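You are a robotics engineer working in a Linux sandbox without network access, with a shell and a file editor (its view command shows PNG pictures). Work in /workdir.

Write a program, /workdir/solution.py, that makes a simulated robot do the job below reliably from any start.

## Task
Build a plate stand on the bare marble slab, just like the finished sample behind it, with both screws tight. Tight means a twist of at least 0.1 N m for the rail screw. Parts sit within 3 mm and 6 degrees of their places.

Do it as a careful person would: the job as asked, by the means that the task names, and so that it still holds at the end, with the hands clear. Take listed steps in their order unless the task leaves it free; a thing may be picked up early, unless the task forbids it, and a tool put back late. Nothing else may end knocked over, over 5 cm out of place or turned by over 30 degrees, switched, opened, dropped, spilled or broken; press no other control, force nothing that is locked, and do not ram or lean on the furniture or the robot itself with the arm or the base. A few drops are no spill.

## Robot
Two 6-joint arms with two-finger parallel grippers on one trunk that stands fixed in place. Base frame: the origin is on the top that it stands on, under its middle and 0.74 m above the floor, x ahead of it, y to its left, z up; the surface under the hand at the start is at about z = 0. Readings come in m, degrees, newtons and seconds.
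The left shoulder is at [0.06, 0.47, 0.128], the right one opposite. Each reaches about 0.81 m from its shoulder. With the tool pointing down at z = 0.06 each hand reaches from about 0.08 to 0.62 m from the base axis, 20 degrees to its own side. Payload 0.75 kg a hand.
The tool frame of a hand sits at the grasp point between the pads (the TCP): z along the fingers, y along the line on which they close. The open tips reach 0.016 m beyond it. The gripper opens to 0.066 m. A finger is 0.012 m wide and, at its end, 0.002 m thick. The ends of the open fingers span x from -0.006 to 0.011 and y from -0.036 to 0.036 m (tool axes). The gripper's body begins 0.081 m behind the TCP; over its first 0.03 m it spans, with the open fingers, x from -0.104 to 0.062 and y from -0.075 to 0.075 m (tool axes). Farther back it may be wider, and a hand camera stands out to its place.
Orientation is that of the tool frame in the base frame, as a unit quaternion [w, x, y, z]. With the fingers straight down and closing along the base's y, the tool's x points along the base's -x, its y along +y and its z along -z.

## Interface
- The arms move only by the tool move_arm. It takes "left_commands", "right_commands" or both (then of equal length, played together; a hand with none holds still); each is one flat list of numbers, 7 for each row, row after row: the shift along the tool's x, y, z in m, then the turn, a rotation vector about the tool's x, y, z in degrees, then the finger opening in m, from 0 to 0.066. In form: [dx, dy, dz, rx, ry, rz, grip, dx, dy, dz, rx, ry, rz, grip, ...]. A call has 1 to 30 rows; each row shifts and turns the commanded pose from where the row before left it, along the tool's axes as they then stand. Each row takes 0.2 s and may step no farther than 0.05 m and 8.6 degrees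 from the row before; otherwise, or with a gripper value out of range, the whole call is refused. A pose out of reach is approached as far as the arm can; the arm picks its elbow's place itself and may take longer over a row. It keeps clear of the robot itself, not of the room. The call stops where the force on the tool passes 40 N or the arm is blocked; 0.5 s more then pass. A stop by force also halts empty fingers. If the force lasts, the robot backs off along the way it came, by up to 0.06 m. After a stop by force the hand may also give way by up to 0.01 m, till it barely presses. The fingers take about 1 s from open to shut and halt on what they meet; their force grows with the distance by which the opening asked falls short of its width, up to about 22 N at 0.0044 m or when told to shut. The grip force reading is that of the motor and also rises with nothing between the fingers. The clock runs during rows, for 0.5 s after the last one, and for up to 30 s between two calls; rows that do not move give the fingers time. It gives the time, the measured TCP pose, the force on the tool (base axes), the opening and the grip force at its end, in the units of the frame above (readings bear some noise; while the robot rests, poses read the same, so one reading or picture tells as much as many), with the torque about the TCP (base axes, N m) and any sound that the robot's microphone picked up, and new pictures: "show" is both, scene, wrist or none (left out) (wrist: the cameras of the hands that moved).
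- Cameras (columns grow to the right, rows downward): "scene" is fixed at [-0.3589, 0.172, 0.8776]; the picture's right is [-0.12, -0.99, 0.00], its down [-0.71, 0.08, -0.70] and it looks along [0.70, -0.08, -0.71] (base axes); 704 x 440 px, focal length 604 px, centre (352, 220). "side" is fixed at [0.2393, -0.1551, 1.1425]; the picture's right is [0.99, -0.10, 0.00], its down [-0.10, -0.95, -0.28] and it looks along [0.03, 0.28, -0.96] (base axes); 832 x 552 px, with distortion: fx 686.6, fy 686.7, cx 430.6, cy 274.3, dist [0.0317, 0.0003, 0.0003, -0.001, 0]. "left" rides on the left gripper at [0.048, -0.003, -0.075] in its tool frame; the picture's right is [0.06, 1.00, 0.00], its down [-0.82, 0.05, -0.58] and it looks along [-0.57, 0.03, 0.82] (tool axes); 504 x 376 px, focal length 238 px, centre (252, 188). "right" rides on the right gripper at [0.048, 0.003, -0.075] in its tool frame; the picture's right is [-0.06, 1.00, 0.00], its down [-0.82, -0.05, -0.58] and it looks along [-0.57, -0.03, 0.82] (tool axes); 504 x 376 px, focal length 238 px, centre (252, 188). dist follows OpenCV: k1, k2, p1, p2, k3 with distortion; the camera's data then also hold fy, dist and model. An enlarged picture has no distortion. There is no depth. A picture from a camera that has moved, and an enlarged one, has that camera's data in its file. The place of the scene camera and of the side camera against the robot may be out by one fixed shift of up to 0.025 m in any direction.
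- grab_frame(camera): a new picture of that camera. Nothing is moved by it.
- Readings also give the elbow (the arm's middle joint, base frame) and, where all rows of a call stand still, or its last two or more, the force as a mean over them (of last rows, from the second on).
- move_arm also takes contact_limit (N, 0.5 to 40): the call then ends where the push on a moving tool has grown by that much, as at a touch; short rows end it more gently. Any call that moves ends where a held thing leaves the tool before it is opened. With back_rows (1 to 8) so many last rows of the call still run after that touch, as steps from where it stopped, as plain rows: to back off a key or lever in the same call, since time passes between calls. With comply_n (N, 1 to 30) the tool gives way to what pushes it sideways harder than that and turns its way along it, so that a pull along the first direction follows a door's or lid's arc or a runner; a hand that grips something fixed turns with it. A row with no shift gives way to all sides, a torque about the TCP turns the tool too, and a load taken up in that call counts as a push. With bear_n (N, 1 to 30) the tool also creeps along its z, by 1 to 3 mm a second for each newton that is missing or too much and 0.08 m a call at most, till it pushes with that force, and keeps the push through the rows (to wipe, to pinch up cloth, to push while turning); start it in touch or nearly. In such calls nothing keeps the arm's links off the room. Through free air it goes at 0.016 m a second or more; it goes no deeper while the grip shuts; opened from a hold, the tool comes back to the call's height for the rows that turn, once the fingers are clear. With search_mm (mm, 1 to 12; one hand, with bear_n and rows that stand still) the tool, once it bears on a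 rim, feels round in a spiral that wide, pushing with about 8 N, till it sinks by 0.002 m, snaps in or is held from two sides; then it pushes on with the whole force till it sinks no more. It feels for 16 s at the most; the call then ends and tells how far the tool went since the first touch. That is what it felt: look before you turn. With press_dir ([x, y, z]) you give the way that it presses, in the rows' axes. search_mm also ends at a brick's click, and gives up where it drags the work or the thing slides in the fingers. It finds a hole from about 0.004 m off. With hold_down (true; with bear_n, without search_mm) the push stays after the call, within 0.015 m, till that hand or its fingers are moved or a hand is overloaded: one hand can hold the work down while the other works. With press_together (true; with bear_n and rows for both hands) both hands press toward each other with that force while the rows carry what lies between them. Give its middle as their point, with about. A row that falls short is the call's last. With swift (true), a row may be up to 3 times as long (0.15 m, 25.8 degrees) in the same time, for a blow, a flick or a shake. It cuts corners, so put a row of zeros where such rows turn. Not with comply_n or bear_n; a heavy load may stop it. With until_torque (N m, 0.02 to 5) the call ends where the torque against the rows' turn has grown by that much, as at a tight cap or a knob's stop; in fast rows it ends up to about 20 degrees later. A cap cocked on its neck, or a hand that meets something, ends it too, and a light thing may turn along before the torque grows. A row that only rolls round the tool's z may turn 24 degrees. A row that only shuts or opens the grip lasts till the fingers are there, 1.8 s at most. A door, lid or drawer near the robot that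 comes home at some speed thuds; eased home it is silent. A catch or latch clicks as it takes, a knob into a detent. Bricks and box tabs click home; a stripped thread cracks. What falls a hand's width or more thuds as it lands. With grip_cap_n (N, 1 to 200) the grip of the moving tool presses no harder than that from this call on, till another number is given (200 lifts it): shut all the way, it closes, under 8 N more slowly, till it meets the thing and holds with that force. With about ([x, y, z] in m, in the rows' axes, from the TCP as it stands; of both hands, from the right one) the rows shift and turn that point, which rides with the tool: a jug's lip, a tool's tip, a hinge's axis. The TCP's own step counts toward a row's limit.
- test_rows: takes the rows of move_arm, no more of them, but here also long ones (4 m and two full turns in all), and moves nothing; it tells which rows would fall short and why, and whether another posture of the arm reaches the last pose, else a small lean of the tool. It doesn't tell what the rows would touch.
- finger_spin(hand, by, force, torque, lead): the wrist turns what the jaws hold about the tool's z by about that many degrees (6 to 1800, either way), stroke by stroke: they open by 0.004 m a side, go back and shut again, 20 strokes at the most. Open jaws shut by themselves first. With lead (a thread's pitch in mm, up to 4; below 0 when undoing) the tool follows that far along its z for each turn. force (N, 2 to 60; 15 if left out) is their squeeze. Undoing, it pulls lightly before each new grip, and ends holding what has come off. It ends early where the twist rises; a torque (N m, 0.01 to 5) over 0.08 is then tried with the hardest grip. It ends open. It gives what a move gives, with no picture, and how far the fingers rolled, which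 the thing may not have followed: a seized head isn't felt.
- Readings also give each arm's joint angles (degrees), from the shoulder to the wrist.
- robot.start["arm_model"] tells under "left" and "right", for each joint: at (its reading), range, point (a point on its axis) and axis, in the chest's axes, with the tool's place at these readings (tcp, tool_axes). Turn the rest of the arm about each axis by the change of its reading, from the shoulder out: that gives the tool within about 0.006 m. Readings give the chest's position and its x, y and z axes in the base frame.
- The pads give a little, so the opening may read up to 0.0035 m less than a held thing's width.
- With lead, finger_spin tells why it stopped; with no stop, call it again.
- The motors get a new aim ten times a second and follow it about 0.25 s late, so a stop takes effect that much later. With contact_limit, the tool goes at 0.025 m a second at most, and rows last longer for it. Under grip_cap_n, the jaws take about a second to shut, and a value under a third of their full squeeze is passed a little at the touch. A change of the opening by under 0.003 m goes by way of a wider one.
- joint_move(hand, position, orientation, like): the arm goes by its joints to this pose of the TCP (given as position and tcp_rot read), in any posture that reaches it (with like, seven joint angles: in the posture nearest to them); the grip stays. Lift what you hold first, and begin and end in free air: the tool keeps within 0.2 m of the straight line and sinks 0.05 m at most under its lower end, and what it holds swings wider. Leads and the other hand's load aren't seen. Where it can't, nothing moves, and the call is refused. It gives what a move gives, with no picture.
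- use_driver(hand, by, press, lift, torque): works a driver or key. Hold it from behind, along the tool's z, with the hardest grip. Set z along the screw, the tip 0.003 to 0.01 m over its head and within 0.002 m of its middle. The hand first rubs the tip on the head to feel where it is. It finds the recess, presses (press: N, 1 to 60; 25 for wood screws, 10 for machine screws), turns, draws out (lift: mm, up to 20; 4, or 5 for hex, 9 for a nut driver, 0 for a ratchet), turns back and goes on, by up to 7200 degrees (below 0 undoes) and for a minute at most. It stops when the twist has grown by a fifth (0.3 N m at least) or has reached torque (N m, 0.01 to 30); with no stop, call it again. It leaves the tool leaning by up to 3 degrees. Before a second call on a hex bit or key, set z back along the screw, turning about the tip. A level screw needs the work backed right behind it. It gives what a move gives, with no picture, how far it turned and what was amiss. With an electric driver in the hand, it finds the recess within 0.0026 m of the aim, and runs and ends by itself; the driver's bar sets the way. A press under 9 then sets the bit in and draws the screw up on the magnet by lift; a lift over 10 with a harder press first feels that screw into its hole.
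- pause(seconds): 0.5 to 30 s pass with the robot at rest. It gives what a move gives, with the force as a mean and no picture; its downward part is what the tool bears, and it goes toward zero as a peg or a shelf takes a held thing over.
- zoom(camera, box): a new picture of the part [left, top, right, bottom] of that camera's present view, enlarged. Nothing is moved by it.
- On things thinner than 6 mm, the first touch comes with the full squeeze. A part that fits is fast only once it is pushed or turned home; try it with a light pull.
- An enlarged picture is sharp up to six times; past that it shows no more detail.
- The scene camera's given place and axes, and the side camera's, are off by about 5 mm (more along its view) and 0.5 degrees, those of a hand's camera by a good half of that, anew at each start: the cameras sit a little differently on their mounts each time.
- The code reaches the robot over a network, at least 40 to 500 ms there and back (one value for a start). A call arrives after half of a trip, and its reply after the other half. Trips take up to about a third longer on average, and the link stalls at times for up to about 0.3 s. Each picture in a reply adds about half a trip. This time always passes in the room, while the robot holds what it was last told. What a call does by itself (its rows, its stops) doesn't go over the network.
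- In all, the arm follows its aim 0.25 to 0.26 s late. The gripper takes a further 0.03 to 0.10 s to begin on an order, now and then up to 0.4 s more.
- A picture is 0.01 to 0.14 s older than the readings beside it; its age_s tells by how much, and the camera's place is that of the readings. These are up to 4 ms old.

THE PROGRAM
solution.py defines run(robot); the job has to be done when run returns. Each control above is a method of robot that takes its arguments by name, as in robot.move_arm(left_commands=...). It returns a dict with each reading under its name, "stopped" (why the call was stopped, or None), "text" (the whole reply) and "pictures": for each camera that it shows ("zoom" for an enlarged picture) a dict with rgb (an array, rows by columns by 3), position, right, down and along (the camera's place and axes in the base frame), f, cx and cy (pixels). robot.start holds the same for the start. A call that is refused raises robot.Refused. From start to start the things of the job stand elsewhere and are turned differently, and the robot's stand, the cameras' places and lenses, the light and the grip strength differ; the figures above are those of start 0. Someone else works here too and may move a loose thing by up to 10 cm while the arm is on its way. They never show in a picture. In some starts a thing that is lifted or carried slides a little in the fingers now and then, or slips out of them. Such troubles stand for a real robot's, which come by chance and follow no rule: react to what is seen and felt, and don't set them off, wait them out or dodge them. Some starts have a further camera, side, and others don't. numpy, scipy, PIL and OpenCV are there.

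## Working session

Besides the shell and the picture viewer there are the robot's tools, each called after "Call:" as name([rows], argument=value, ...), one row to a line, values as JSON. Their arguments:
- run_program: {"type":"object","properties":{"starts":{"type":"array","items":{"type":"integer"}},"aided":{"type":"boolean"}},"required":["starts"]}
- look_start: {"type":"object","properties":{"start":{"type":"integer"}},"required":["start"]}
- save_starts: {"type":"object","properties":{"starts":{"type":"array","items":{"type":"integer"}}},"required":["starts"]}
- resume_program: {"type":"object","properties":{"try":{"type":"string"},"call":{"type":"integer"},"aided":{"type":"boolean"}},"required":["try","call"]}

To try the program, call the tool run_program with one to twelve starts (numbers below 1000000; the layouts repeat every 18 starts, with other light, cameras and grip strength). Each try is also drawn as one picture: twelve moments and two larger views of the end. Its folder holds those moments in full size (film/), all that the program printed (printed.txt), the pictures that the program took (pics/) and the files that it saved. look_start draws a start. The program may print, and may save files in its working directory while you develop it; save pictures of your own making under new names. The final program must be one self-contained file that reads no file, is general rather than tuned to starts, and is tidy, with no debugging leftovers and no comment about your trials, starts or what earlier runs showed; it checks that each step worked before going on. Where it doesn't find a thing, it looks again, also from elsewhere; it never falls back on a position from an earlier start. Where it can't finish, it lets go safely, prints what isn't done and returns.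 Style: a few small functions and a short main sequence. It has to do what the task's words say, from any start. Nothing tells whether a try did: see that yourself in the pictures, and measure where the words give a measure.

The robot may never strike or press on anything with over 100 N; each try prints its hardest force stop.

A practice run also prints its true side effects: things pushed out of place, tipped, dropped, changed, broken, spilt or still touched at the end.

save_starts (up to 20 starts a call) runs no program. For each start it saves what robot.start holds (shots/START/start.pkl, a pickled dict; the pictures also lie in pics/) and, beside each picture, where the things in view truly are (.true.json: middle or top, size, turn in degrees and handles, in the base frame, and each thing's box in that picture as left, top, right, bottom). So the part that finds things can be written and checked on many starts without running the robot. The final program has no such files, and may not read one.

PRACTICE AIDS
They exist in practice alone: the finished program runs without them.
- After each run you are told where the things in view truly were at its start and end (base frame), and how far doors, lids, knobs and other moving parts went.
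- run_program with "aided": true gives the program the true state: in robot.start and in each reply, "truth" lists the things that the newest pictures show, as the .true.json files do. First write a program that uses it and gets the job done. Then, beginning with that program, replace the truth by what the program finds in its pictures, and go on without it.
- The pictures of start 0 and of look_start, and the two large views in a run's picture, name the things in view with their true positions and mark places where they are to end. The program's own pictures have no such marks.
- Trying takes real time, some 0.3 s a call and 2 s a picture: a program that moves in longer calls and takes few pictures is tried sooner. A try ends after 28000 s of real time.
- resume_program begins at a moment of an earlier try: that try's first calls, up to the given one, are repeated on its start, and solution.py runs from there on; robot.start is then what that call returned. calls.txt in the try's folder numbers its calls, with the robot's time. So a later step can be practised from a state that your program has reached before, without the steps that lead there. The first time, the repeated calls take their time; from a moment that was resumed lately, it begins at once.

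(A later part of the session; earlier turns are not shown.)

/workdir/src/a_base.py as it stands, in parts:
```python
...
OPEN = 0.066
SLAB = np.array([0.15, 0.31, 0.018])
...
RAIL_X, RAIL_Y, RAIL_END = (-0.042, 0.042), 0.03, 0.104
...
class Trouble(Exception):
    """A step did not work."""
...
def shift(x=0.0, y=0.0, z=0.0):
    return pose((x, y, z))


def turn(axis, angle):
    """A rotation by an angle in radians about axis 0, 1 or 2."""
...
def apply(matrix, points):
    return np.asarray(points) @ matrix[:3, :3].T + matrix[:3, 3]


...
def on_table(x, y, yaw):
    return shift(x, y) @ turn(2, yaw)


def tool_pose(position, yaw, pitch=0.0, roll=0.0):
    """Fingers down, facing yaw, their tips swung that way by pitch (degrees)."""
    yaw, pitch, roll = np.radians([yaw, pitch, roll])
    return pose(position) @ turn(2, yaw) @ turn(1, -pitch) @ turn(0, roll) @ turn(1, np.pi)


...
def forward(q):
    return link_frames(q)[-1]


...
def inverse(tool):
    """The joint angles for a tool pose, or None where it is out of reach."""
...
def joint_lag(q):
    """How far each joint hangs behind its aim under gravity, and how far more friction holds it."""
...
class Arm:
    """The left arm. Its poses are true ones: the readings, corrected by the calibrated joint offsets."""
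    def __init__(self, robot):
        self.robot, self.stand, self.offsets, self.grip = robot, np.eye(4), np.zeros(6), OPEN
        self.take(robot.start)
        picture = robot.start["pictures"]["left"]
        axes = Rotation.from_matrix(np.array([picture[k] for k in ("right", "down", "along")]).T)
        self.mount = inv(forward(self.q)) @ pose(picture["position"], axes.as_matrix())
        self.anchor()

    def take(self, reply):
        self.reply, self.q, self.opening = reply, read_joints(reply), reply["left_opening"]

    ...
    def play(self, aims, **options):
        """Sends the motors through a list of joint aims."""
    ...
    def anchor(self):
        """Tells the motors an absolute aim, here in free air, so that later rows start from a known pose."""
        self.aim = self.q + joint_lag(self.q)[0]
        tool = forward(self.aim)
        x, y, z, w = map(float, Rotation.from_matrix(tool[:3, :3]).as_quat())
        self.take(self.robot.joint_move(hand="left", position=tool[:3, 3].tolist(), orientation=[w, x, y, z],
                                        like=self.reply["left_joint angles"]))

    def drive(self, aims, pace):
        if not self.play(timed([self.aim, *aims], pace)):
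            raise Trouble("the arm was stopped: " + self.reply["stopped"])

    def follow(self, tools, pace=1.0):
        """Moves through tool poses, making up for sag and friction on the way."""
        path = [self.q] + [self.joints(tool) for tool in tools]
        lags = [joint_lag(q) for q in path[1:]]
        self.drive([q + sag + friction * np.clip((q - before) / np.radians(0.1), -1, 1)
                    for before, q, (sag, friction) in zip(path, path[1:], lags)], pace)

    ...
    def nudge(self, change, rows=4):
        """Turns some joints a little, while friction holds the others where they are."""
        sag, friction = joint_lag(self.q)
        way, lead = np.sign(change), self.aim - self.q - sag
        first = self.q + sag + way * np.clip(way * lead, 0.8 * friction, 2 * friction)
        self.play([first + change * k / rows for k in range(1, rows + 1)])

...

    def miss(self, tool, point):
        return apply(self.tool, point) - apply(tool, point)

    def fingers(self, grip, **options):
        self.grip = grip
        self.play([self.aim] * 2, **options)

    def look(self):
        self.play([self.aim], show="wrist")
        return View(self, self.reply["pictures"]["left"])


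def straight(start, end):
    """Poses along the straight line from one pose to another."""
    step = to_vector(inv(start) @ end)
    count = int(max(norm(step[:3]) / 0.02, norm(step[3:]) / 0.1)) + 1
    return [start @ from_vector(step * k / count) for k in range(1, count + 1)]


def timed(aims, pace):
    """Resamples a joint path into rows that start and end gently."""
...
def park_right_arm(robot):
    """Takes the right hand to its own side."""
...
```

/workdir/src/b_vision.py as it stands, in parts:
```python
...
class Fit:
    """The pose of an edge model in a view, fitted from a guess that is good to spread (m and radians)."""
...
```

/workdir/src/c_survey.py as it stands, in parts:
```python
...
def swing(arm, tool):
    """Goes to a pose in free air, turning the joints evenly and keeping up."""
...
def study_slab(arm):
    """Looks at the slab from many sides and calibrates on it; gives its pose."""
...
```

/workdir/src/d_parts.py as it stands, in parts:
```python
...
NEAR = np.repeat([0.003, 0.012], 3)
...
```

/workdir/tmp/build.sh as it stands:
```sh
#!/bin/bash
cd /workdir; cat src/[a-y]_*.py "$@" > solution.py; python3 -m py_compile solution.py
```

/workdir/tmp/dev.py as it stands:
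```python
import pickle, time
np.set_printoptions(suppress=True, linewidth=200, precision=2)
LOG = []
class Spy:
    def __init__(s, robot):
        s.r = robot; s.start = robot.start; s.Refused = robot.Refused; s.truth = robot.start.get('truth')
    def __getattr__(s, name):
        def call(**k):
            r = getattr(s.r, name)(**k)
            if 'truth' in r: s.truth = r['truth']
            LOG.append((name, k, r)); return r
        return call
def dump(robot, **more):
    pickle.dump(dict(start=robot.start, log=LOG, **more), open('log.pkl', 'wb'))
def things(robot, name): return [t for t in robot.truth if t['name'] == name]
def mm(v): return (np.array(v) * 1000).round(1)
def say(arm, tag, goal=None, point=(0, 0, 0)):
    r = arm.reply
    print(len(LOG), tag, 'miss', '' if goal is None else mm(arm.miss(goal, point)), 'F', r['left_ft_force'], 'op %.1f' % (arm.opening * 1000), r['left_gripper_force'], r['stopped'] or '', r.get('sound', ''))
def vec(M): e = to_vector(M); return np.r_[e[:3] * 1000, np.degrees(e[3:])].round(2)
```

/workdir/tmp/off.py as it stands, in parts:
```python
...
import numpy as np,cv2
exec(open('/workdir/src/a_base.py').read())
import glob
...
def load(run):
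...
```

```bash
cd /workdir; cat > tmp/an19.py <<'E'
exec(open('/workdir/tmp/off.py').read())
d=pickle.load(open(sorted(glob.glob('runs/*_start2/log.pkl'))[-1],'rb')); A=d['A']
for (t0,a0,q0),(t,a,q) in list(zip(A,A[1:]))[:48]:
    sag,h=joint_lag(q); print(t.ljust(5),'dq',np.degrees(q-q0)[:5],'lead',np.degrees(a-q-sag)[:5])
print(np.degrees(h),np.degrees(q))
E
python3 tmp/an19.py
```

```text
up    dq [ 0.05  0.66 -0.12  0.04 -0.37] lead [ 0.13  0.71  0.02 -0.14 -0.1 ]
down  dq [ 0.07  0.58  3.97  0.29 -4.14] lead [-0.05  0.55  0.71  0.21 -0.33]
line  dq [-0.    0.01  0.04 -0.22  0.04] lead [ 0.   -0.01 -0.04 -0.09  0.3 ]
dip   dq [ 0.02  0.09  0.19  0.03 -0.01] lead [-0.02  0.87 -0.19 -0.03  0.01]
up    dq [ 0.1  -4.49  1.98 -0.01  2.1 ] lead [ 0.26 -0.99  0.7  -0.08  0.04]
down  dq [ 0.14  0.48  3.92  0.22 -4.78] lead [ 0.03  0.83  0.58  0.36 -0.05]
line  dq [ 0.03  0.02 -0.13  0.02  0.36] lead [-0.03 -0.02  0.13 -0.02  0.11]
dip   dq [ 0.03  0.34  0.22 -0.04 -0.38] lead [-0.03  0.93 -0.23  0.04  0.38]
up    dq [-0.97  1.08 -7.38 -0.11  6.2 ] lead [-0.24  0.86 -0.34 -0.06  0.15]
down  dq [ 0.04  0.49  4.41  0.3  -4.99] lead [-0.12  0.88  0.19  0.3   0.21]
line  dq [ 0.    0.01 -0.02 -0.21 -0.01] lead [-0.   -0.01  0.02 -0.01  0.34]
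line  dq [ 0.   -0.01 -0.    0.    0.11] lead [-0.    0.01  0.    0.29  0.35]
line  dq [-0.02 -0.01  0.01  0.33 -0.  ] lead [ 0.02  0.01 -0.01  0.08  0.  ]
line  dq [ 0.01 -0.01 -0.02 -0.22 -0.02] lead [-0.01  0.01  0.02 -0.11  0.02]
dip   dq [ 0.02  0.15  0.33  0.02 -0.39] lead [-0.02  0.95 -0.33 -0.02  0.39]
up    dq [-0.71 -0.1  -5.   -0.06  5.23] lead [-0.29  1.08 -1.28 -0.08  0.87]
down  dq [ 0.03  0.97  2.7   0.14 -3.61] lead [-0.21  0.6   1.02  0.42 -0.46]
line  dq [ 0.   -0.05  0.04 -0.21  0.08] lead [-0.    0.04 -0.04 -0.08  0.43]
line  dq [ 0.07 -0.02 -0.05  0.02  0.3 ] lead [-0.07  0.02  0.05  0.22  0.28]
line  dq [ 0.   -0.01 -0.19 -0.24 -0.21] lead [-0.    0.01  0.19 -0.05 -0.14]
line  dq [ 0.02 -0.02 -0.03  0.02  0.2 ] lead [-0.02  0.02  0.03  0.22  0.33]
line  dq [ 0.02  0.02 -0.08 -0.07  0.33] lead [-0.02 -0.02  0.08  0.07  0.13]
line  dq [-0.01 -0.03 -0.1   0.07 -0.23] lead [ 0.01  0.03  0.1  -0.07 -0.13]
line  dq [-0.01 -0.01 -0.23 -0.02  0.38] lead [0.01 0.01 0.23 0.02 0.08]
dip   dq [ 0.02  0.48  0.03  0.01 -0.37] lead [-0.02  1.14 -0.03 -0.01  0.37]
up    dq [ 1.09  1.45 -7.42 -0.37  5.27] lead [ 0.18  0.9  -0.29 -0.01  0.11]
down  dq [ 0.06  0.28  5.03  0.46 -5.24] lead [-0.09  0.94 -0.08  0.26  0.32]
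dip   dq [-0.02  0.32  0.06  0.02 -0.08] lead [ 0.02  0.87 -0.06 -0.02  0.07]
up    dq [-0.06 -5.57  3.47 -0.01  2.06] lead [-0.24 -0.96  0.64 -0.06  0.1 ]
down  dq [-0.06  0.53  3.86  0.61 -4.38] lead [-0.11  0.8   0.59 -0.02 -0.4 ]
line  dq [-0.06 -0.05  0.08 -0.07 -0.34] lead [ 0.06  0.05 -0.08 -0.37 -0.14]
line  dq [ 0.1   0.   -0.17 -0.24  0.2 ] lead [-0.1  -0.    0.17  0.24  0.23]
line  dq [ 0.01 -0.01  0.    0.    0.01] lead [-0.01  0.01 -0.   -0.23  0.38]
line  dq [-0.   -0.03 -0.42 -0.36  0.79] lead [ 0.    0.02  0.42  0.04 -0.26]
line  dq [ 0.01 -0.01 -0.45  0.21 -0.15] lead [-0.01  0.01  0.45  0.17 -0.28]
line  dq [ 0.    0.   -0.23 -0.02  0.47] lead [-0.   -0.    0.23  0.02  0.24]
line  dq [-0.   -0.01 -0.03  0.    0.07] lead [ 0.    0.01  0.03 -0.24  0.42]
line  dq [-0.01 -0.02 -0.3  -0.37  0.72] lead [ 0.01  0.02  0.3   0.07 -0.08]
dip   dq [ 0.03  1.34 -0.   -0.05 -0.11] lead [-0.03  0.74 -0.    0.05  0.1 ]
up    dq [ 0.7   0.22 -6.07 -0.21  3.81] lead [-0.14  0.51  0.27  0.33  0.09]
down  dq [-0.37  0.31  4.91  0.94 -4.88] lead [-0.17  0.85  0.3  -0.08  0.04]
line  dq [ 0.12 -0.01  0.01 -0.32  0.1 ] lead [-0.12  0.01 -0.01 -0.01  0.2 ]
line  dq [ 0.03 -0.03 -0.34 -0.28 -0.01] lead [-0.03  0.03  0.34 -0.03 -0.3 ]
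line  dq [ 0.01 -0.    0.01  0.01  0.28] lead [-0.01  0.   -0.01 -0.01  0.25]
dip   dq [ 0.02  0.41 -0.18 -0.03  0.01] lead [-0.02  0.88  0.18  0.03 -0.01]
up    dq [-0.05 -2.41 -1.32 -0.16  3.21] lead [-0.37 -0.71 -0.53  0.25  0.52]
down  dq [-0.06  0.79  3.72  0.63 -4.17] lead [-0.28  0.77  0.61  0.17 -0.2 ]
line  dq [ 0.    0.02 -0.   -0.24 -0.04] lead [-0.   -0.02  0.   -0.23  0.38]
[0.2  0.85 0.5  0.2  0.3  0.18] [ 48.9   27.89  70.3   13.95  67.   -44.87]
```

```bash
cd /workdir; cat > tmp/e4.py <<'E'
def run(robot):
    robot = Spy(robot)
    arm = Arm(robot)
    swing(arm, tool_pose((.39, .03, .16), -90, 20)); arm.nudge(np.zeros(6))
    def test(tag, fn, n=10):
        Q = []; P=[]; t = arm.reply['clock']
        for i in range(n):
            arm.take(fn(1 - 2 * (i % 2))); Q.append(np.degrees(arm.q)); P.append(arm.tool[:3,3]*1000)
        print(tag.ljust(14), np.diff(Q, axis=0).std(0), np.diff(P,axis=0).std(0), 't %.2f' % ((arm.reply['clock'] - t) / n))
    mv = lambda rows, **k: robot.move_arm(left_commands=[float(x) for x in rows], **k)
    Z = [0] * 6 + [OPEN]
    test('zero', lambda s: mv(Z))
    test('1e-7', lambda s: mv([s * 1e-7] + Z[1:]))
    test('2e-5', lambda s: mv([s * 2e-5] + Z[1:]))
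    test('2e-4', lambda s: mv([s * 2e-4] + Z[1:]))
    test('rot.02', lambda s: mv([0, 0, 0, 0, s * .02, 0, OPEN]))
    test('2e-4+zeros', lambda s: mv([s * 2e-4] + Z[1:] + Z * 4))
    test('10x2e-5', lambda s: mv(([s * 2e-5] + Z[1:]) * 10))
    test('there back', lambda s: mv([1e-3] + Z[1:] + [-1e-3] + Z[1:]))
    test('contact', lambda s: mv([s * 2e-4] + Z[1:], contact_limit=30))
    test('swift', lambda s: mv([s * 2e-4] + Z[1:], swift=True))
    test('torque', lambda s: mv([s * 2e-4] + Z[1:3] + [0, 0, s*.01, OPEN], until_torque=3))
    test('comply', lambda s: mv([s * 2e-4] + Z[1:], comply_n=30))
    tool = forward(arm.aim); x, y, z, w = map(float, Rotation.from_matrix(tool[:3, :3]).as_quat())
    test('joint', lambda s: robot.joint_move(hand='left', position=(tool[:3, 3] + s * 2e-4).tolist(), orientation=[w, x, y, z]))
    dump(robot)
E
tmp/build.sh tmp/dev.py tmp/e4.py
```

```text
(no output)
```

Call:
run_program(starts=[2], aided=true)

```text
start 2: the program ran to its end; ended at 180 s after 133 calls; force stops 0; side effects: none; picture: runs/011_start2/film.png
truly, at the start (base frame, m): beech rail middle [0.082, 0.241, 0.01], turned -112.0 degrees; short peg middle [0.299, 0.454, 0.039], turned 87.0 degrees; short peg middle [0.298, 0.418, 0.039], turned 87.0 degrees; short peg middle [0.296, 0.382, 0.039], turned 87.0 degrees; short peg middle [0.294, 0.346, 0.039], turned 87.0 degrees; short peg middle [0.292, 0.31, 0.039], turned 87.0 degrees; beech rail middle [0.464, 0.287, 0.01], turned -106.0 degrees; long peg middle [0.347, 0.451, 0.059], turned 87.0 degrees; long peg middle [0.345, 0.416, 0.059], turned 87.0 degrees; long peg middle [0.344, 0.38, 0.059], turned 87.0 degrees; long peg middle [0.342, 0.344, 0.059], turned 87.0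 degrees; long peg middle [0.34, 0.308, 0.059], turned 87.0 degrees; cutlery beaker middle [0.491, 0.096, 0.043], turned 83.0 degrees; rail screw middle [0.29, 0.27, 0.022], turned 87.0 degrees; rail screw middle [0.338, 0.268, 0.022], turned 87.0 degrees; filter bowl middle [0.36, -0.428, 0.08], turned -90.0 degrees
truly, at the end (base frame, m): beech rail middle [0.082, 0.241, 0.01], turned -112.0 degrees; short peg middle [0.299, 0.454, 0.039], turned 87.0 degrees; short peg middle [0.298, 0.418, 0.039], turned 87.0 degrees; short peg middle [0.296, 0.382, 0.039], turned 87.0 degrees; short peg middle [0.294, 0.346, 0.039], turned 87.0 degrees; short peg middle [0.292, 0.31, 0.039], turned 87.0 degrees; beech rail middle [0.464, 0.287, 0.01], turned -106.0 degrees; long peg middle [0.347, 0.451, 0.059], turned 87.0 degrees; long peg middle [0.345, 0.416, 0.059], turned 87.0 degrees; long peg middle [0.344, 0.38, 0.059], turned 87.0 degrees; long peg middle [0.342, 0.344, 0.059], turned 87.0 degrees; long peg middle [0.34, 0.308, 0.059], turned 87.0 degrees; cutlery beaker middle [0.491, 0.096, 0.043], turned 83.0 degrees; rail screw middle [0.29, 0.27, 0.022], turned 87.0 degrees; rail screw middle [0.338, 0.268, 0.022], turned 87.0 degrees; filter bowl middle [0.36, -0.428, 0.08], turned -90.0 degrees
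zero           [0.   0.01 0.02 0.   0.01 0.01] [0.07 0.04 0.05] t 1.11
1e-7           [0.   0.01 0.02 0.   0.01 0.  ] [0.02 0.03 0.06] t 1.14
2e-5           [0.   0.01 0.01 0.   0.02 0.  ] [0.01 0.03 0.03] t 1.11
2e-4           [0.   0.01 0.03 0.   0.03 0.01] [0.05 0.08 0.12] t 1.12
rot.02         [0.   0.01 0.03 0.   0.04 0.01] [0.07 0.04 0.18] t 1.11
2e-4+zeros     [0.01 0.01 0.02 0.01 0.01 0.01] [0.07 0.03 0.09] t 1.91
10x2e-5        [0.   0.01 0.02 0.   0.01 0.  ] [0.04 0.04 0.05] t 2.91
there back     [0.01 0.02 0.09 0.02 0.08 0.01] [0.14 0.22 0.51] t 1.31
contact        [0.   0.01 0.05 0.   0.05 0.  ] [0.07 0.09 0.22] t 1.12
swift          [0.   0.01 0.05 0.   0.05 0.  ] [0.07 0.07 0.23] t 1.11
torque         [0.01 0.01 0.02 0.   0.02 0.01] [0.04 0.07 0.05] t 1.11
comply         [0.   0.01 0.02 0.   0.   0.  ] [0.04 0.04 0.04] t 1.11
joint          [0.   0.01 0.02 0.   0.01 0.  ] [0.03 0.03 0.03] t 1.12
```

```bash
cd /workdir; cat > tmp/e4.py <<'E'
def run(robot):
    robot = Spy(robot)
    arm = Arm(robot)
    swing(arm, tool_pose((.39, .03, .16), -90, 20)); arm.nudge(np.zeros(6)); base=arm.aim.copy()
    def test(tag, aims, rows=1):
        Q = []
        for a in aims:
            a=base+np.radians(a); arm.play([arm.aim+(a-arm.aim)*k/rows for k in range(1,rows+1)]); Q.append(np.degrees(arm.q+joint_lag(arm.q)[0]-base))
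        Q=np.array(Q); print(tag)
        for j in (0,1,2,3,4):
            if np.ptp(Q[:,j])>.06: print('  ',j,Q[:,j])
    E=np.eye(6)
    for j,amp in ((4,.15),(4,.4),(4,1),(3,.4),(2,.7),(1,1.2)):
        test(f'j{j} +-{amp}',[E[j]*amp*s for s in (1,-1)*5+(0,)])
    test('j4 .4 x8 rows',[E[4]*.4*s for s in (1,-1)*5+(0,)],8)
    test('j4 ramp .1',[E[4]*.1*s for s in list(range(1,11))+list(range(9,-1,-1))])
    test('j2 ramp .15',[E[2]*.15*s for s in list(range(1,11))+list(range(9,-5,-1))])
    dump(robot)
E
tmp/build.sh tmp/dev.py tmp/e4.py
```

```text
(no output)
```

Call:
run_program(starts=[2], aided=true)

```text
start 2: the program ran to its end; ended at 157 s after 124 calls; force stops 0; side effects: none; picture: runs/012_start2/film.png
truly, at the start (base frame, m): beech rail middle [0.082, 0.241, 0.01], turned -112.0 degrees; short peg middle [0.299, 0.454, 0.039], turned 87.0 degrees; short peg middle [0.298, 0.418, 0.039], turned 87.0 degrees; short peg middle [0.296, 0.382, 0.039], turned 87.0 degrees; short peg middle [0.294, 0.346, 0.039], turned 87.0 degrees; short peg middle [0.292, 0.31, 0.039], turned 87.0 degrees; beech rail middle [0.464, 0.287, 0.01], turned -106.0 degrees; long peg middle [0.347, 0.451, 0.059], turned 87.0 degrees; long peg middle [0.345, 0.416, 0.059], turned 87.0 degrees; long peg middle [0.344, 0.38, 0.059], turned 87.0 degrees; long peg middle [0.342, 0.344, 0.059], turned 87.0 degrees; long peg middle [0.34, 0.308, 0.059], turned 87.0 degrees; cutlery beaker middle [0.491, 0.096, 0.043], turned 83.0 degrees; rail screw middle [0.29, 0.27, 0.022], turned 87.0 degrees; rail screw middle [0.338, 0.268, 0.022], turned 87.0 degrees; filter bowl middle [0.36, -0.428, 0.08], turned -90.0 degrees
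truly, at the end (base frame, m): beech rail middle [0.082, 0.241, 0.01], turned -112.0 degrees; short peg middle [0.299, 0.454, 0.039], turned 87.0 degrees; short peg middle [0.298, 0.418, 0.039], turned 87.0 degrees; short peg middle [0.296, 0.382, 0.039], turned 87.0 degrees; short peg middle [0.294, 0.346, 0.039], turned 87.0 degrees; short peg middle [0.292, 0.31, 0.039], turned 87.0 degrees; beech rail middle [0.464, 0.287, 0.01], turned -106.0 degrees; long peg middle [0.347, 0.451, 0.059], turned 87.0 degrees; long peg middle [0.345, 0.416, 0.059], turned 87.0 degrees; long peg middle [0.344, 0.38, 0.059], turned 87.0 degrees; long peg middle [0.342, 0.344, 0.059], turned 87.0 degrees; long peg middle [0.34, 0.308, 0.059], turned 87.0 degrees; cutlery beaker middle [0.491, 0.096, 0.043], turned 83.0 degrees; rail screw middle [0.29, 0.27, 0.022], turned 87.0 degrees; rail screw middle [0.338, 0.268, 0.022], turned 87.0 degrees; filter bowl middle [0.36, -0.428, 0.08], turned -90.0 degrees
0.1  -0.08  0.21  0.02 -0.05]
   4 [ 0.42 -0.87  0.42 -0.59  0.82 -0.98  0.43 -0.51  0.64 -0.58  0.2 ]
j3 +-0.4
   1 [-0.14 -0.17 -0.18 -0.16 -0.17 -0.16 -0.16 -0.16 -0.12 -0.15 -0.12]
   2 [-0.42 -0.28 -0.3  -0.35 -0.35 -0.34 -0.63 -0.63 -0.3  -0.23 -0.28]
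   3 [ 0.21 -0.12  0.02 -0.29 -0.08  0.02  0.   -0.38  0.1  -0.2  -0.2 ]
   4 [-0.2   0.03  0.09  0.1   0.1   0.1   0.22  0.2  -0.19 -0.08  0.03]
j2 +-0.7
   1 [-0.13 -0.21 -0.15 -0.21 -0.14 -0.15 -0.11 -0.15 -0.12 -0.16 -0.15]
   2 [ 0.7  -0.4   0.19 -1.24 -0.   -1.27  0.09 -0.53  0.02 -0.23 -0.44]
   3 [-0.01 -0.   -0.01 -0.11  0.02  0.   -0.01 -0.19 -0.2  -0.2  -0.09]
   4 [-0.38 -0.29 -0.07  0.36  0.04  0.38 -0.01  0.09  0.14  0.04  0.01]
j1 +-1.2
   0 [ 0.09  0.06  0.12 -0.08 -0.08 -0.13 -0.06 -0.06  0.06  0.1   0.15]
   1 [ 0.48 -0.25  0.75 -0.01  0.49  0.09  0.44 -0.09  0.55 -0.04 -0.12]
   2 [-0.39 -0.45 -0.71 -0.73 -0.7  -0.8  -0.65 -0.18 -0.11 -0.52 -0.49]
   3 [-0.01  0.02 -0.07  0.    0.09 -0.08 -0.   -0.01 -0.01 -0.12 -0.18]
   4 [ 0.03  0.18  0.44  0.42  0.41  0.53  0.32 -0.09 -0.06  0.11  0.24]
j4 .4 x8 rows
   1 [-0.12 -0.11 -0.1  -0.14 -0.1  -0.13 -0.05 -0.08 -0.04 -0.05 -0.03]
   2 [-0.21 -0.63 -0.   -0.48 -0.22 -0.99 -0.04 -0.82 -0.15 -0.59 -0.35]
   3 [ 0.03 -0.09 -0.05 -0.27 -0.08 -0.07 -0.06 -0.09 -0.08 -0.11 -0.31]
   4 [ 0.33 -0.21 -0.2   0.05 -0.01  0.4  -0.2   0.38  0.02 -0.45 -0.34]
j4 ramp .1
   1 [-0.08 -0.07 -0.05 -0.05 -0.02 -0.04 -0.05 -0.03 -0.04 -0.05 -0.07 -0.04 -0.05 -0.06 -0.03 -0.03  0.01 -0.02  0.01  0.01]
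   2 [-0.44 -0.65 -0.71 -0.71 -0.28 -0.23 -0.13 -0.18 -0.19 -0.21 -0.33 -0.42 -0.83 -0.83 -0.9  -0.91 -0.58 -0.52 -0.57 -0.57]
   3 [-0.2  -0.2  -0.2  -0.2  -0.2  -0.2  -0.08 -0.08 -0.08 -0.1  -0.05 -0.05 -0.06 -0.07 -0.07 -0.07 -0.21 -0.2  -0.21 -0.21]
   4 [0.21 0.4  0.42 0.42 0.13 0.1  0.52 0.55 0.63 0.64 0.84 0.92 1.12 1.02 1.04 1.03 0.3  0.31 0.34 0.34]
j2 ramp .15
   1 [ 0.01  0.01 -0.01  0.   -0.01  0.01  0.    0.02 -0.01 -0.02 -0.01 -0.02 -0.06 -0.03 -0.07 -0.04 -0.04 -0.03 -0.01  0.   -0.02 -0.02 -0.02  0.01]
   2 [-0.58 -0.37 -0.32  0.17  0.41  0.59  0.71  0.89  1.    1.02  1.02  1.01  0.56  0.5   0.19  0.11 -0.31 -0.44 -0.6  -0.8  -1.01 -1.02 -1.32 -1.5 ]
   3 [-0.2  -0.21 -0.2  -0.2  -0.19 -0.22 -0.23 -0.21 -0.21 -0.    0.01  0.01 -0.01 -0.18 -0.29 -0.02  0.01  0.   -0.   -0.01 -0.   -0.01 -0.01 -0.28]
   4 [ 0.33  0.14  0.1  -0.22 -0.27 -0.31 -0.28 -0.3  -0.38 -0.25  0.05  0.05  0.4   0.42  0.43  0.44  0.44  0.39  0.42  0.51  0.53  0.5   0.69  0.6 ]
```

```bash
cd /workdir; cat > tmp/e4.py <<'E'
def run(robot):
    robot = Spy(robot)
    arm = Arm(robot)
    swing(arm, tool_pose((.39, .03, .16), -53, 10)); arm.nudge(np.zeros(6))
    def test(tag, calls):
        Q = [np.degrees(arm.q)]
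        for c in calls:
            rows=[]
            for r in np.atleast_2d(c): rows+=[*(r[:3]/1000),*r[3:],OPEN]
            arm.take(robot.move_arm(left_commands=[float(x) for x in rows])); Q.append(np.degrees(arm.q))
        print(tag,(np.diff(Q,axis=0)[:,2]*100).round().astype(int))
    E=np.eye(6)
    test('y.25',[E[1]*.25]*24)
    test('y-.5',[E[1]*-.5]*16)
    for a in (.6,1.2,2.4): test(f'y+-{a}',[E[1]*a*s for s in (1,-1)*5])
    test('rz.2',[E[5]*.2]*12)
    test('rz+-3',[E[5]*3*s for s in (1,-1)*4])
    test('back4',[[E[1]*4,-E[1]*4]]*8)
    dump(robot)
E
tmp/build.sh tmp/dev.py tmp/e4.py; head -5 runs/012_start2/printed.txt
```

```text
j4 +-0.15
   1 [-0.01 -0.04 -0.02 -0.01  0.   -0.02 -0.01 -0.03 -0.03 -0.08 -0.07]
   2 [-0.68 -0.61 -0.53 -0.49 -0.5  -0.44 -0.42 -0.2  -0.21 -0.5  -0.52]
   4 [0.42 0.4  0.28 0.22 0.2  0.18 0.11 0.03 0.03 0.16 0.14]
j4 +-0.4
```

Call:
run_program(starts=[2], aided=true)

```text
start 2: the program ran to its end; ended at 117 s after 101 calls; force stops 0; side effects: none; picture: runs/013_start2/film.png
truly, at the start (base frame, m): beech rail middle [0.082, 0.241, 0.01], turned -112.0 degrees; short peg middle [0.299, 0.454, 0.039], turned 87.0 degrees; short peg middle [0.298, 0.418, 0.039], turned 87.0 degrees; short peg middle [0.296, 0.382, 0.039], turned 87.0 degrees; short peg middle [0.294, 0.346, 0.039], turned 87.0 degrees; short peg middle [0.292, 0.31, 0.039], turned 87.0 degrees; beech rail middle [0.464, 0.287, 0.01], turned -106.0 degrees; long peg middle [0.347, 0.451, 0.059], turned 87.0 degrees; long peg middle [0.345, 0.416, 0.059], turned 87.0 degrees; long peg middle [0.344, 0.38, 0.059], turned 87.0 degrees; long peg middle [0.342, 0.344, 0.059], turned 87.0 degrees; long peg middle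 [0.34, 0.308, 0.059], turned 87.0 degrees; cutlery beaker middle [0.491, 0.096, 0.043], turned 83.0 degrees; rail screw middle [0.29, 0.27, 0.022], turned 87.0 degrees; rail screw middle [0.338, 0.268, 0.022], turned 87.0 degrees; filter bowl middle [0.36, -0.428, 0.08], turned -90.0 degrees
truly, at the end (base frame, m): beech rail middle [0.082, 0.241, 0.01], turned -112.0 degrees; short peg middle [0.299, 0.454, 0.039], turned 87.0 degrees; short peg middle [0.298, 0.418, 0.039], turned 87.0 degrees; short peg middle [0.296, 0.382, 0.039], turned 87.0 degrees; short peg middle [0.294, 0.346, 0.039], turned 87.0 degrees; short peg middle [0.292, 0.31, 0.039], turned 87.0 degrees; beech rail middle [0.464, 0.287, 0.01], turned -106.0 degrees; long peg middle [0.347, 0.451, 0.059], turned 87.0 degrees; long peg middle [0.345, 0.416, 0.059], turned 87.0 degrees; long peg middle [0.344, 0.38, 0.059], turned 87.0 degrees; long peg middle [0.342, 0.344, 0.059], turned 87.0 degrees; long peg middle [0.34, 0.308, 0.059], turned 87.0 degrees; cutlery beaker middle [0.491, 0.096, 0.043], turned 83.0 degrees; rail screw middle [0.29, 0.27, 0.022], turned 87.0 degrees; rail screw middle [0.338, 0.268, 0.022], turned 87.0 degrees; filter bowl middle [0.36, -0.428, 0.08], turned -90.0 degrees
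y.25 [  0   6  -7   0   9  -2  -1  -7   0   0  -1   0  -1   2   0  -1 -19 -10   0   1   0  -1   1  -1]
y-.5 [ 0  1  3  1  6  0  1  0  8  0 -7 -2 -1 -1 -1  1]
y+-0.6 [ -7  -1   0  18   3   0 -15  -7 -12  -8]
y+-1.2 [ 6  0  1  0  1  0  4  6  0 -1]
y+-2.4 [ -6   0  22   7  -2  -8  -1  -1   0 -28]
rz.2 [-1  1  0  7  4  1  7  0 -9 -7  0  0]
rz+-3 [  7   3   6   4  -1 -20   0  -2]
back4 [ 1 13  1  0 -1 27  0 -1]
```

```bash
cd /workdir; python3 - <<'E'
s=open('src/a_base.py').read()
i=s.index('    def drive('); j=s.index('    def miss(')
s=s[:i]+'''    def follow(self, tools, pace=1.0, free=True):
        """Moves through tool poses, making up for sag and friction; what is left over in free air is learned."""
        aims, before = [self.aim], self.q
        for q in map(self.joints, tools):
            sag, friction = joint_lag(q)
            way = np.clip((q - before) / np.radians(0.1), -1, 1)
            blend = np.array([1 - way, 1 + way]) / 2
            aims.append(q + sag + friction * way + (blend * self.trim).sum(0))
            before = q
        if not self.play(timed(aims, pace)):
            raise Trouble("the arm was stopped: " + self.reply["stopped"])
        if free:
            self.trim += 0.25 * blend * np.clip(q - self.q, -0.01, 0.01)

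    def move(self, tool, pace=1.0, free=True):
        self.follow(straight(self.tool, tool), pace, free)

'''+s[j:]
s=s.replace("        self.take(robot.start)\n","        self.trim = np.zeros((2, 6))\n        self.take(robot.start)\n")
open('src/a_base.py','w').write(s)
E
cat >> tmp/dev.py <<'E'
def thread(arm, goal, point, top, depth, tries=8, tag=''):
    """goal: tool pose when home; top: height above home at which contact begins"""
    for k in range(tries):
        for h in ((0.012, 0.005) if k == 0 else (0.009, 0.004)):
            arm.move(shift(z=top + h) @ goal, 0.4)
        aim = shift(z=top - depth) @ goal
        arm.move(aim, 0.2, free=False); say(arm, tag + ' tap', aim, point)
        if arm.miss(aim, point)[2] < depth / 2: return True
    return False
E
cat > tmp/e2.py <<'E'
def run(robot):
    robot = Spy(robot); T0 = robot.truth
    park_right_arm(robot)
    arm = Arm(robot)
    slab = study_slab(arm); W = slab @ shift(-0.35)
    try:
        for k, t in enumerate([t for t in T0 if t['name'] == 'beech rail']):
            yaw = (t['yaw'] - 90 + 90) % 180 - 90
            rail = W @ on_table(*t['centre'][:2], np.radians(yaw))
            hold = tool_pose((0, 0, 0.0195), -90) @ shift(-0.003)
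            arm.grip = 0.05
            swing(arm, shift(z=0.16) @ rail @ hold); arm.move(shift(z=0.07) @ rail @ hold)
            f = Fit(arm.look(), rail_edges, rail, NEAR); print('rail', f.count, vec(inv(rail) @ f.pose)); rail = f.pose
            arm.grip = 0.04
            arm.move(shift(z=0.025) @ rail @ hold); arm.move(rail @ hold, 0.5); say(arm, 'down', rail @ hold)
            arm.fingers(0)
            arm.move(shift(z=0.12) @ rail @ hold, 0.6)
            place = slab @ shift(RAIL_X[1 - k], RAIL_Y, SLAB[2])
            swing(arm, shift(0, 0.0, 0.10) @ place @ hold); arm.move(shift(z=0.04) @ place @ hold)
            v = arm.look(); f = Fit(v, rail_edges, arm.tool @ inv(hold), NEAR); g = Fit(v, slab_edges, slab, NEAR)
            print('in hand', f.count, vec(hold @ inv(arm.tool) @ f.pose), 'slab', g.count, vec(inv(slab) @ g.pose))
            hold = inv(f.pose) @ arm.tool; pin = apply(inv(hold), (0, -RAIL_END, 0))
            thread(arm, place @ hold, pin, 0.014, 0.007)
            goal = shift(z=-0.002) @ place @ hold; arm.move(goal, 0.3, free=False); say(arm, 'home', goal, pin)
            v = arm.look(); f = Fit(v, rail_edges, arm.tool @ inv(hold), NEAR); print('placed', f.count, vec(inv(place) @ f.pose))
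            arm.fingers(0.04); arm.move(shift(z=0.08) @ place @ hold); arm.grip = OPEN; arm.move(shift(0, 0.08, 0.08) @ place @ hold)
            v = arm.look(); f = Fit(v, rail_edges, place, NEAR); g = Fit(v, slab_edges, slab, NEAR); print('left', f.count, vec(inv(g.pose @ inv(slab) @ place) @ f.pose))
            arm.move(shift(0, 0.08, 0.15) @ place @ hold)
        for k, t in enumerate([t for t in T0 if t['name'] == 'rail screw']):
            screw = W @ shift(*t['centre'][:2], 0.006)
            hold = tool_pose((0, 0, 0.028 + 0.016), 104) @ shift(-0.002 * k)
            if inverse(screw @ hold) is None: hold = turn(2, np.pi) @ hold
            arm.grip = 0.03
            swing(arm, shift(z=0.13) @ screw @ hold); arm.move(shift(z=0.05) @ screw @ hold); arm.look()
            arm.move(shift(z=0.012) @ screw @ hold); arm.move(screw @ hold, 0.3); say(arm, 'down', screw @ hold); arm.look()
            arm.fingers(0); say(arm, 'shut', screw @ hold)
            arm.move(shift(z=0.1) @ screw @ hold, 0.4); say(arm, 'up')
            hold = tool_pose((0, 0, 0.028 + 0.016), -90) @ shift(-0.002 * k)
            place = slab @ shift(RAIL_X[k], RAIL_Y + RAIL_END, 0.010)
            swing(arm, shift(z=0.09) @ place @ hold); arm.move(shift(-0.02*np.sign(RAIL_X[k]), 0, 0.05) @ place @ hold); arm.look(); robot.zoom(camera='left', box=[168, 80, 336, 206]); print(things(robot, 'rail screw'))
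            tip = apply(inv(hold), (0, 0, 0))
            thread(arm, place @ hold, tip, 0.028, 0.007)
            for z in (0.013, 0.008, 0.005):
                goal = shift(z=z) @ place @ hold; arm.move(goal, 0.3, free=False); say(arm, z, goal, tip)
            arm.look(); print(things(robot, 'rail screw'))
            for i in range(3):
                r = robot.finger_spin(hand='left', by=1800, lead=1.0, torque=0.15); arm.take(r); print(r['text'].split('chest')[-1][-400:], r['stopped']); say(arm, 'spin', place @ hold, tip); print(vec(inv(place@hold)@arm.tool), r['clock'])
                if 'rose' in r['text'] or 'tight' in r['text'] or r['stopped']: break
            r = robot.move_arm(left_commands=[0, 0, -0.02, 0, 0, 0, 0.03] * 3, show='wrist'); arm.take(r); arm.grip = 0.03; print(things(robot, 'rail screw')); arm.anchor()
            arm.move(shift(z=0.06) @ arm.tool)
    except Trouble as e:
        print(e)
    dump(robot, offsets=arm.offsets, mount=arm.mount, stand=arm.stand, slab=slab)
E
tmp/build.sh tmp/dev.py tmp/e2.py
```

```text
(no output)
```

Call:
run_program(starts=[0], aided=true)

```text
start 0: the program ran to its end; ended at 260 s after 116 calls; force stops 0; side effects: none; picture: runs/014_start0/film.png
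truly, at the start (base frame, m): beech rail middle [0.41, 0.314, 0.01], turned 90.0 degrees; short peg middle [0.198, 0.403, 0.039], turned 104.0 degrees; short peg middle [0.207, 0.368, 0.039], turned 104.0 degrees; short peg middle [0.216, 0.333, 0.039], turned 104.0 degrees; short peg middle [0.224, 0.298, 0.039], turned 104.0 degrees; short peg middle [0.233, 0.264, 0.039], turned 104.0 degrees; beech rail middle [0.556, 0.374, 0.01], turned -83.0 degrees; long peg middle [0.245, 0.415, 0.059], turned 104.0 degrees; long peg middle [0.254, 0.38, 0.059], turned 104.0 degrees; long peg middle [0.262, 0.345, 0.059], turned 104.0 degrees; long peg middle [0.271, 0.31, 0.059], turned 104.0 degrees; long peg middle [0.28, 0.275, 0.059], turned 104.0 degrees; cutlery beaker middle [0.487, 0.129, 0.043], turned -62.0 degrees; rail screw middle [0.243, 0.225, 0.022], turned 104.0 degrees; rail screw middle [0.289, 0.236, 0.022], turned 104.0 degrees; filter bowl middle [0.36, -0.428, 0.08], turned -90.0 degrees
truly, at the end (base frame, m): beech rail middle [0.392, 0.031, 0.028], turned 90.0 degrees; short peg middle [0.198, 0.404, 0.039], turned 104.0 degrees; short peg middle [0.207, 0.369, 0.039], turned 104.0 degrees; short peg middle [0.215, 0.334, 0.039], turned 104.0 degrees; short peg middle [0.224, 0.299, 0.039], turned 104.0 degrees; short peg middle [0.232, 0.265, 0.039], turned 104.0 degrees; beech rail middle [0.31, 0.03, 0.028], turned -91.0 degrees; long peg middle [0.245, 0.416, 0.059], turned 104.0 degrees; long peg middle [0.253, 0.381, 0.059], turned 104.0 degrees; long peg middle [0.262, 0.346, 0.059], turned 104.0 degrees; long peg middle [0.27, 0.311, 0.059], turned 104.0 degrees; long peg middle [0.279, 0.276, 0.059], turned 104.0 degrees; cutlery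 beaker middle [0.487, 0.129, 0.043], turned -62.0 degrees; rail screw middle [0.316, 0.175, 0.016], turned 120.0 degrees; rail screw middle [0.391, 0.134, 0.031], turned 61.0 degrees; filter bowl middle [0.36, -0.428, 0.08], turned -90.0 degrees
1.9  
[{'name': 'rail screw', 'centre': [0.309, 0.146, 0.041], 'size': [0.011, 0.011, 0.032], 'yaw': -90.0, 'tilt': 53, 'foot_top_z': [0.027, 0.055]}, {'name': 'rail screw', 'centre': [0.289, 0.237, 0.022], 'size': [0.011, 0.011, 0.032], 'yaw': 104.0, 'tilt': 0, 'foot_top_z': [0.006, 0.038]}]
 axes: [[1.0, 0.0, 0.0], [0.0, 1.0, 0.0], [0.0, 0.0, 1.0]]
fingers rolled: 110.0
strokes: 2
stopped: the grip shut on nothing the grip shut on nothing
91 spin miss [-0.2  0.5  1.2] F [0.8, -0.4, 0.0] op 0.0 0.1 the grip shut on nothing 
[ 1.23 -0.11 -1.2   0.21 -0.92 -2.59] 166.9
[{'name': 'rail screw', 'centre': [0.316, 0.175, 0.016], 'size': [0.011, 0.011, 0.032], 'yaw': 120.0, 'tilt': 180, 'foot_top_z': [0.0, 0.032]}, {'name': 'rail screw', 'centre': [0.289, 0.237, 0.022], 'size': [0.011, 0.011, 0.032], 'yaw': 104.0, 'tilt': 0, 'foot_top_z': [0.006, 0.038]}]
99 down miss [ 0.  -0.2 -1.1] F [0.2, -0.7, 3.3] op 30.0 0.1  
101 shut miss [ 0.1  0.6 -1.7] F [0.6, 0.2, 4.9] op 9.9 22.0  
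102 up miss  F [0.2, -1.0, -4.0] op 9.9 21.6  
[{'name': 'rail screw', 'centre': [0.316, 0.175, 0.016], 'size': [0.011, 0.011, 0.032], 'yaw': 120.0, 'tilt': 180, 'foot_top_z': [0.0, 0.032]}, {'name': 'rail screw', 'centre': [0.372, 0.136, 0.078], 'size': [0.011, 0.011, 0.032], 'yaw': -90.0, 'tilt': 1, 'foot_top_z': [0.062, 0.094]}]
109  tap miss [-0.1  1.   1.3] F [1.0, -1.4, 2.9] op 9.9 22.0  
110 0.013 miss [-1.   0.8 -0.3] F [-0.9, 0.3, 3.5] op 9.9 21.4  
111 0.008 miss [-0.6  0.5 -0.3] F [0.0, -0.8, 3.4] op 9.9 21.9  
112 0.005 miss [-0.9  1.1 -0.6] F [0.7, -1.0, 3.7] op 9.9 21.9  
[{'name': 'rail screw', 'centre': [0.316, 0.175, 0.016], 'size': [0.011, 0.011, 0.032], 'yaw': 120.0, 'tilt': 180, 'foot_top_z': [0.0, 0.032]}, {'name': 'rail screw', 'centre': [0.391, 0.134, 0.032], 'size': [0.011, 0.011, 0.032], 'yaw': -89.0, 'tilt': 0, 'foot_top_z': [0.016, 0.048]}]
 axes: [[1.0, 0.0, 0.0], [0.0, 1.0, 0.0], [0.0, 0.0, 1.0]]
fingers rolled: 215.0
strokes: 7
stopped: the arm has no room for the strokes the arm has no room for the strokes
114 spin miss [ 1.5 -1.4  5.3] F [-1.9, 2.4, 0.2] op 10.1 13.5 the arm has no room for the strokes 
[  1.83  -0.05  -5.32  -0.11  -0.2  124.25] 258.0
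[{'name': 'rail screw', 'centre': [0.316, 0.175, 0.016], 'size': [0.011, 0.011, 0.032], 'yaw': 120.0, 'tilt': 180, 'foot_top_z': [0.0, 0.032]}, {'name': 'rail screw', 'centre': [0.391, 0.134, 0.031], 'size': [0.011, 0.011, 0.032], 'yaw': 61.0, 'tilt': 0, 'foot_top_z': [0.015, 0.047]}]
a pose is out of reach
```

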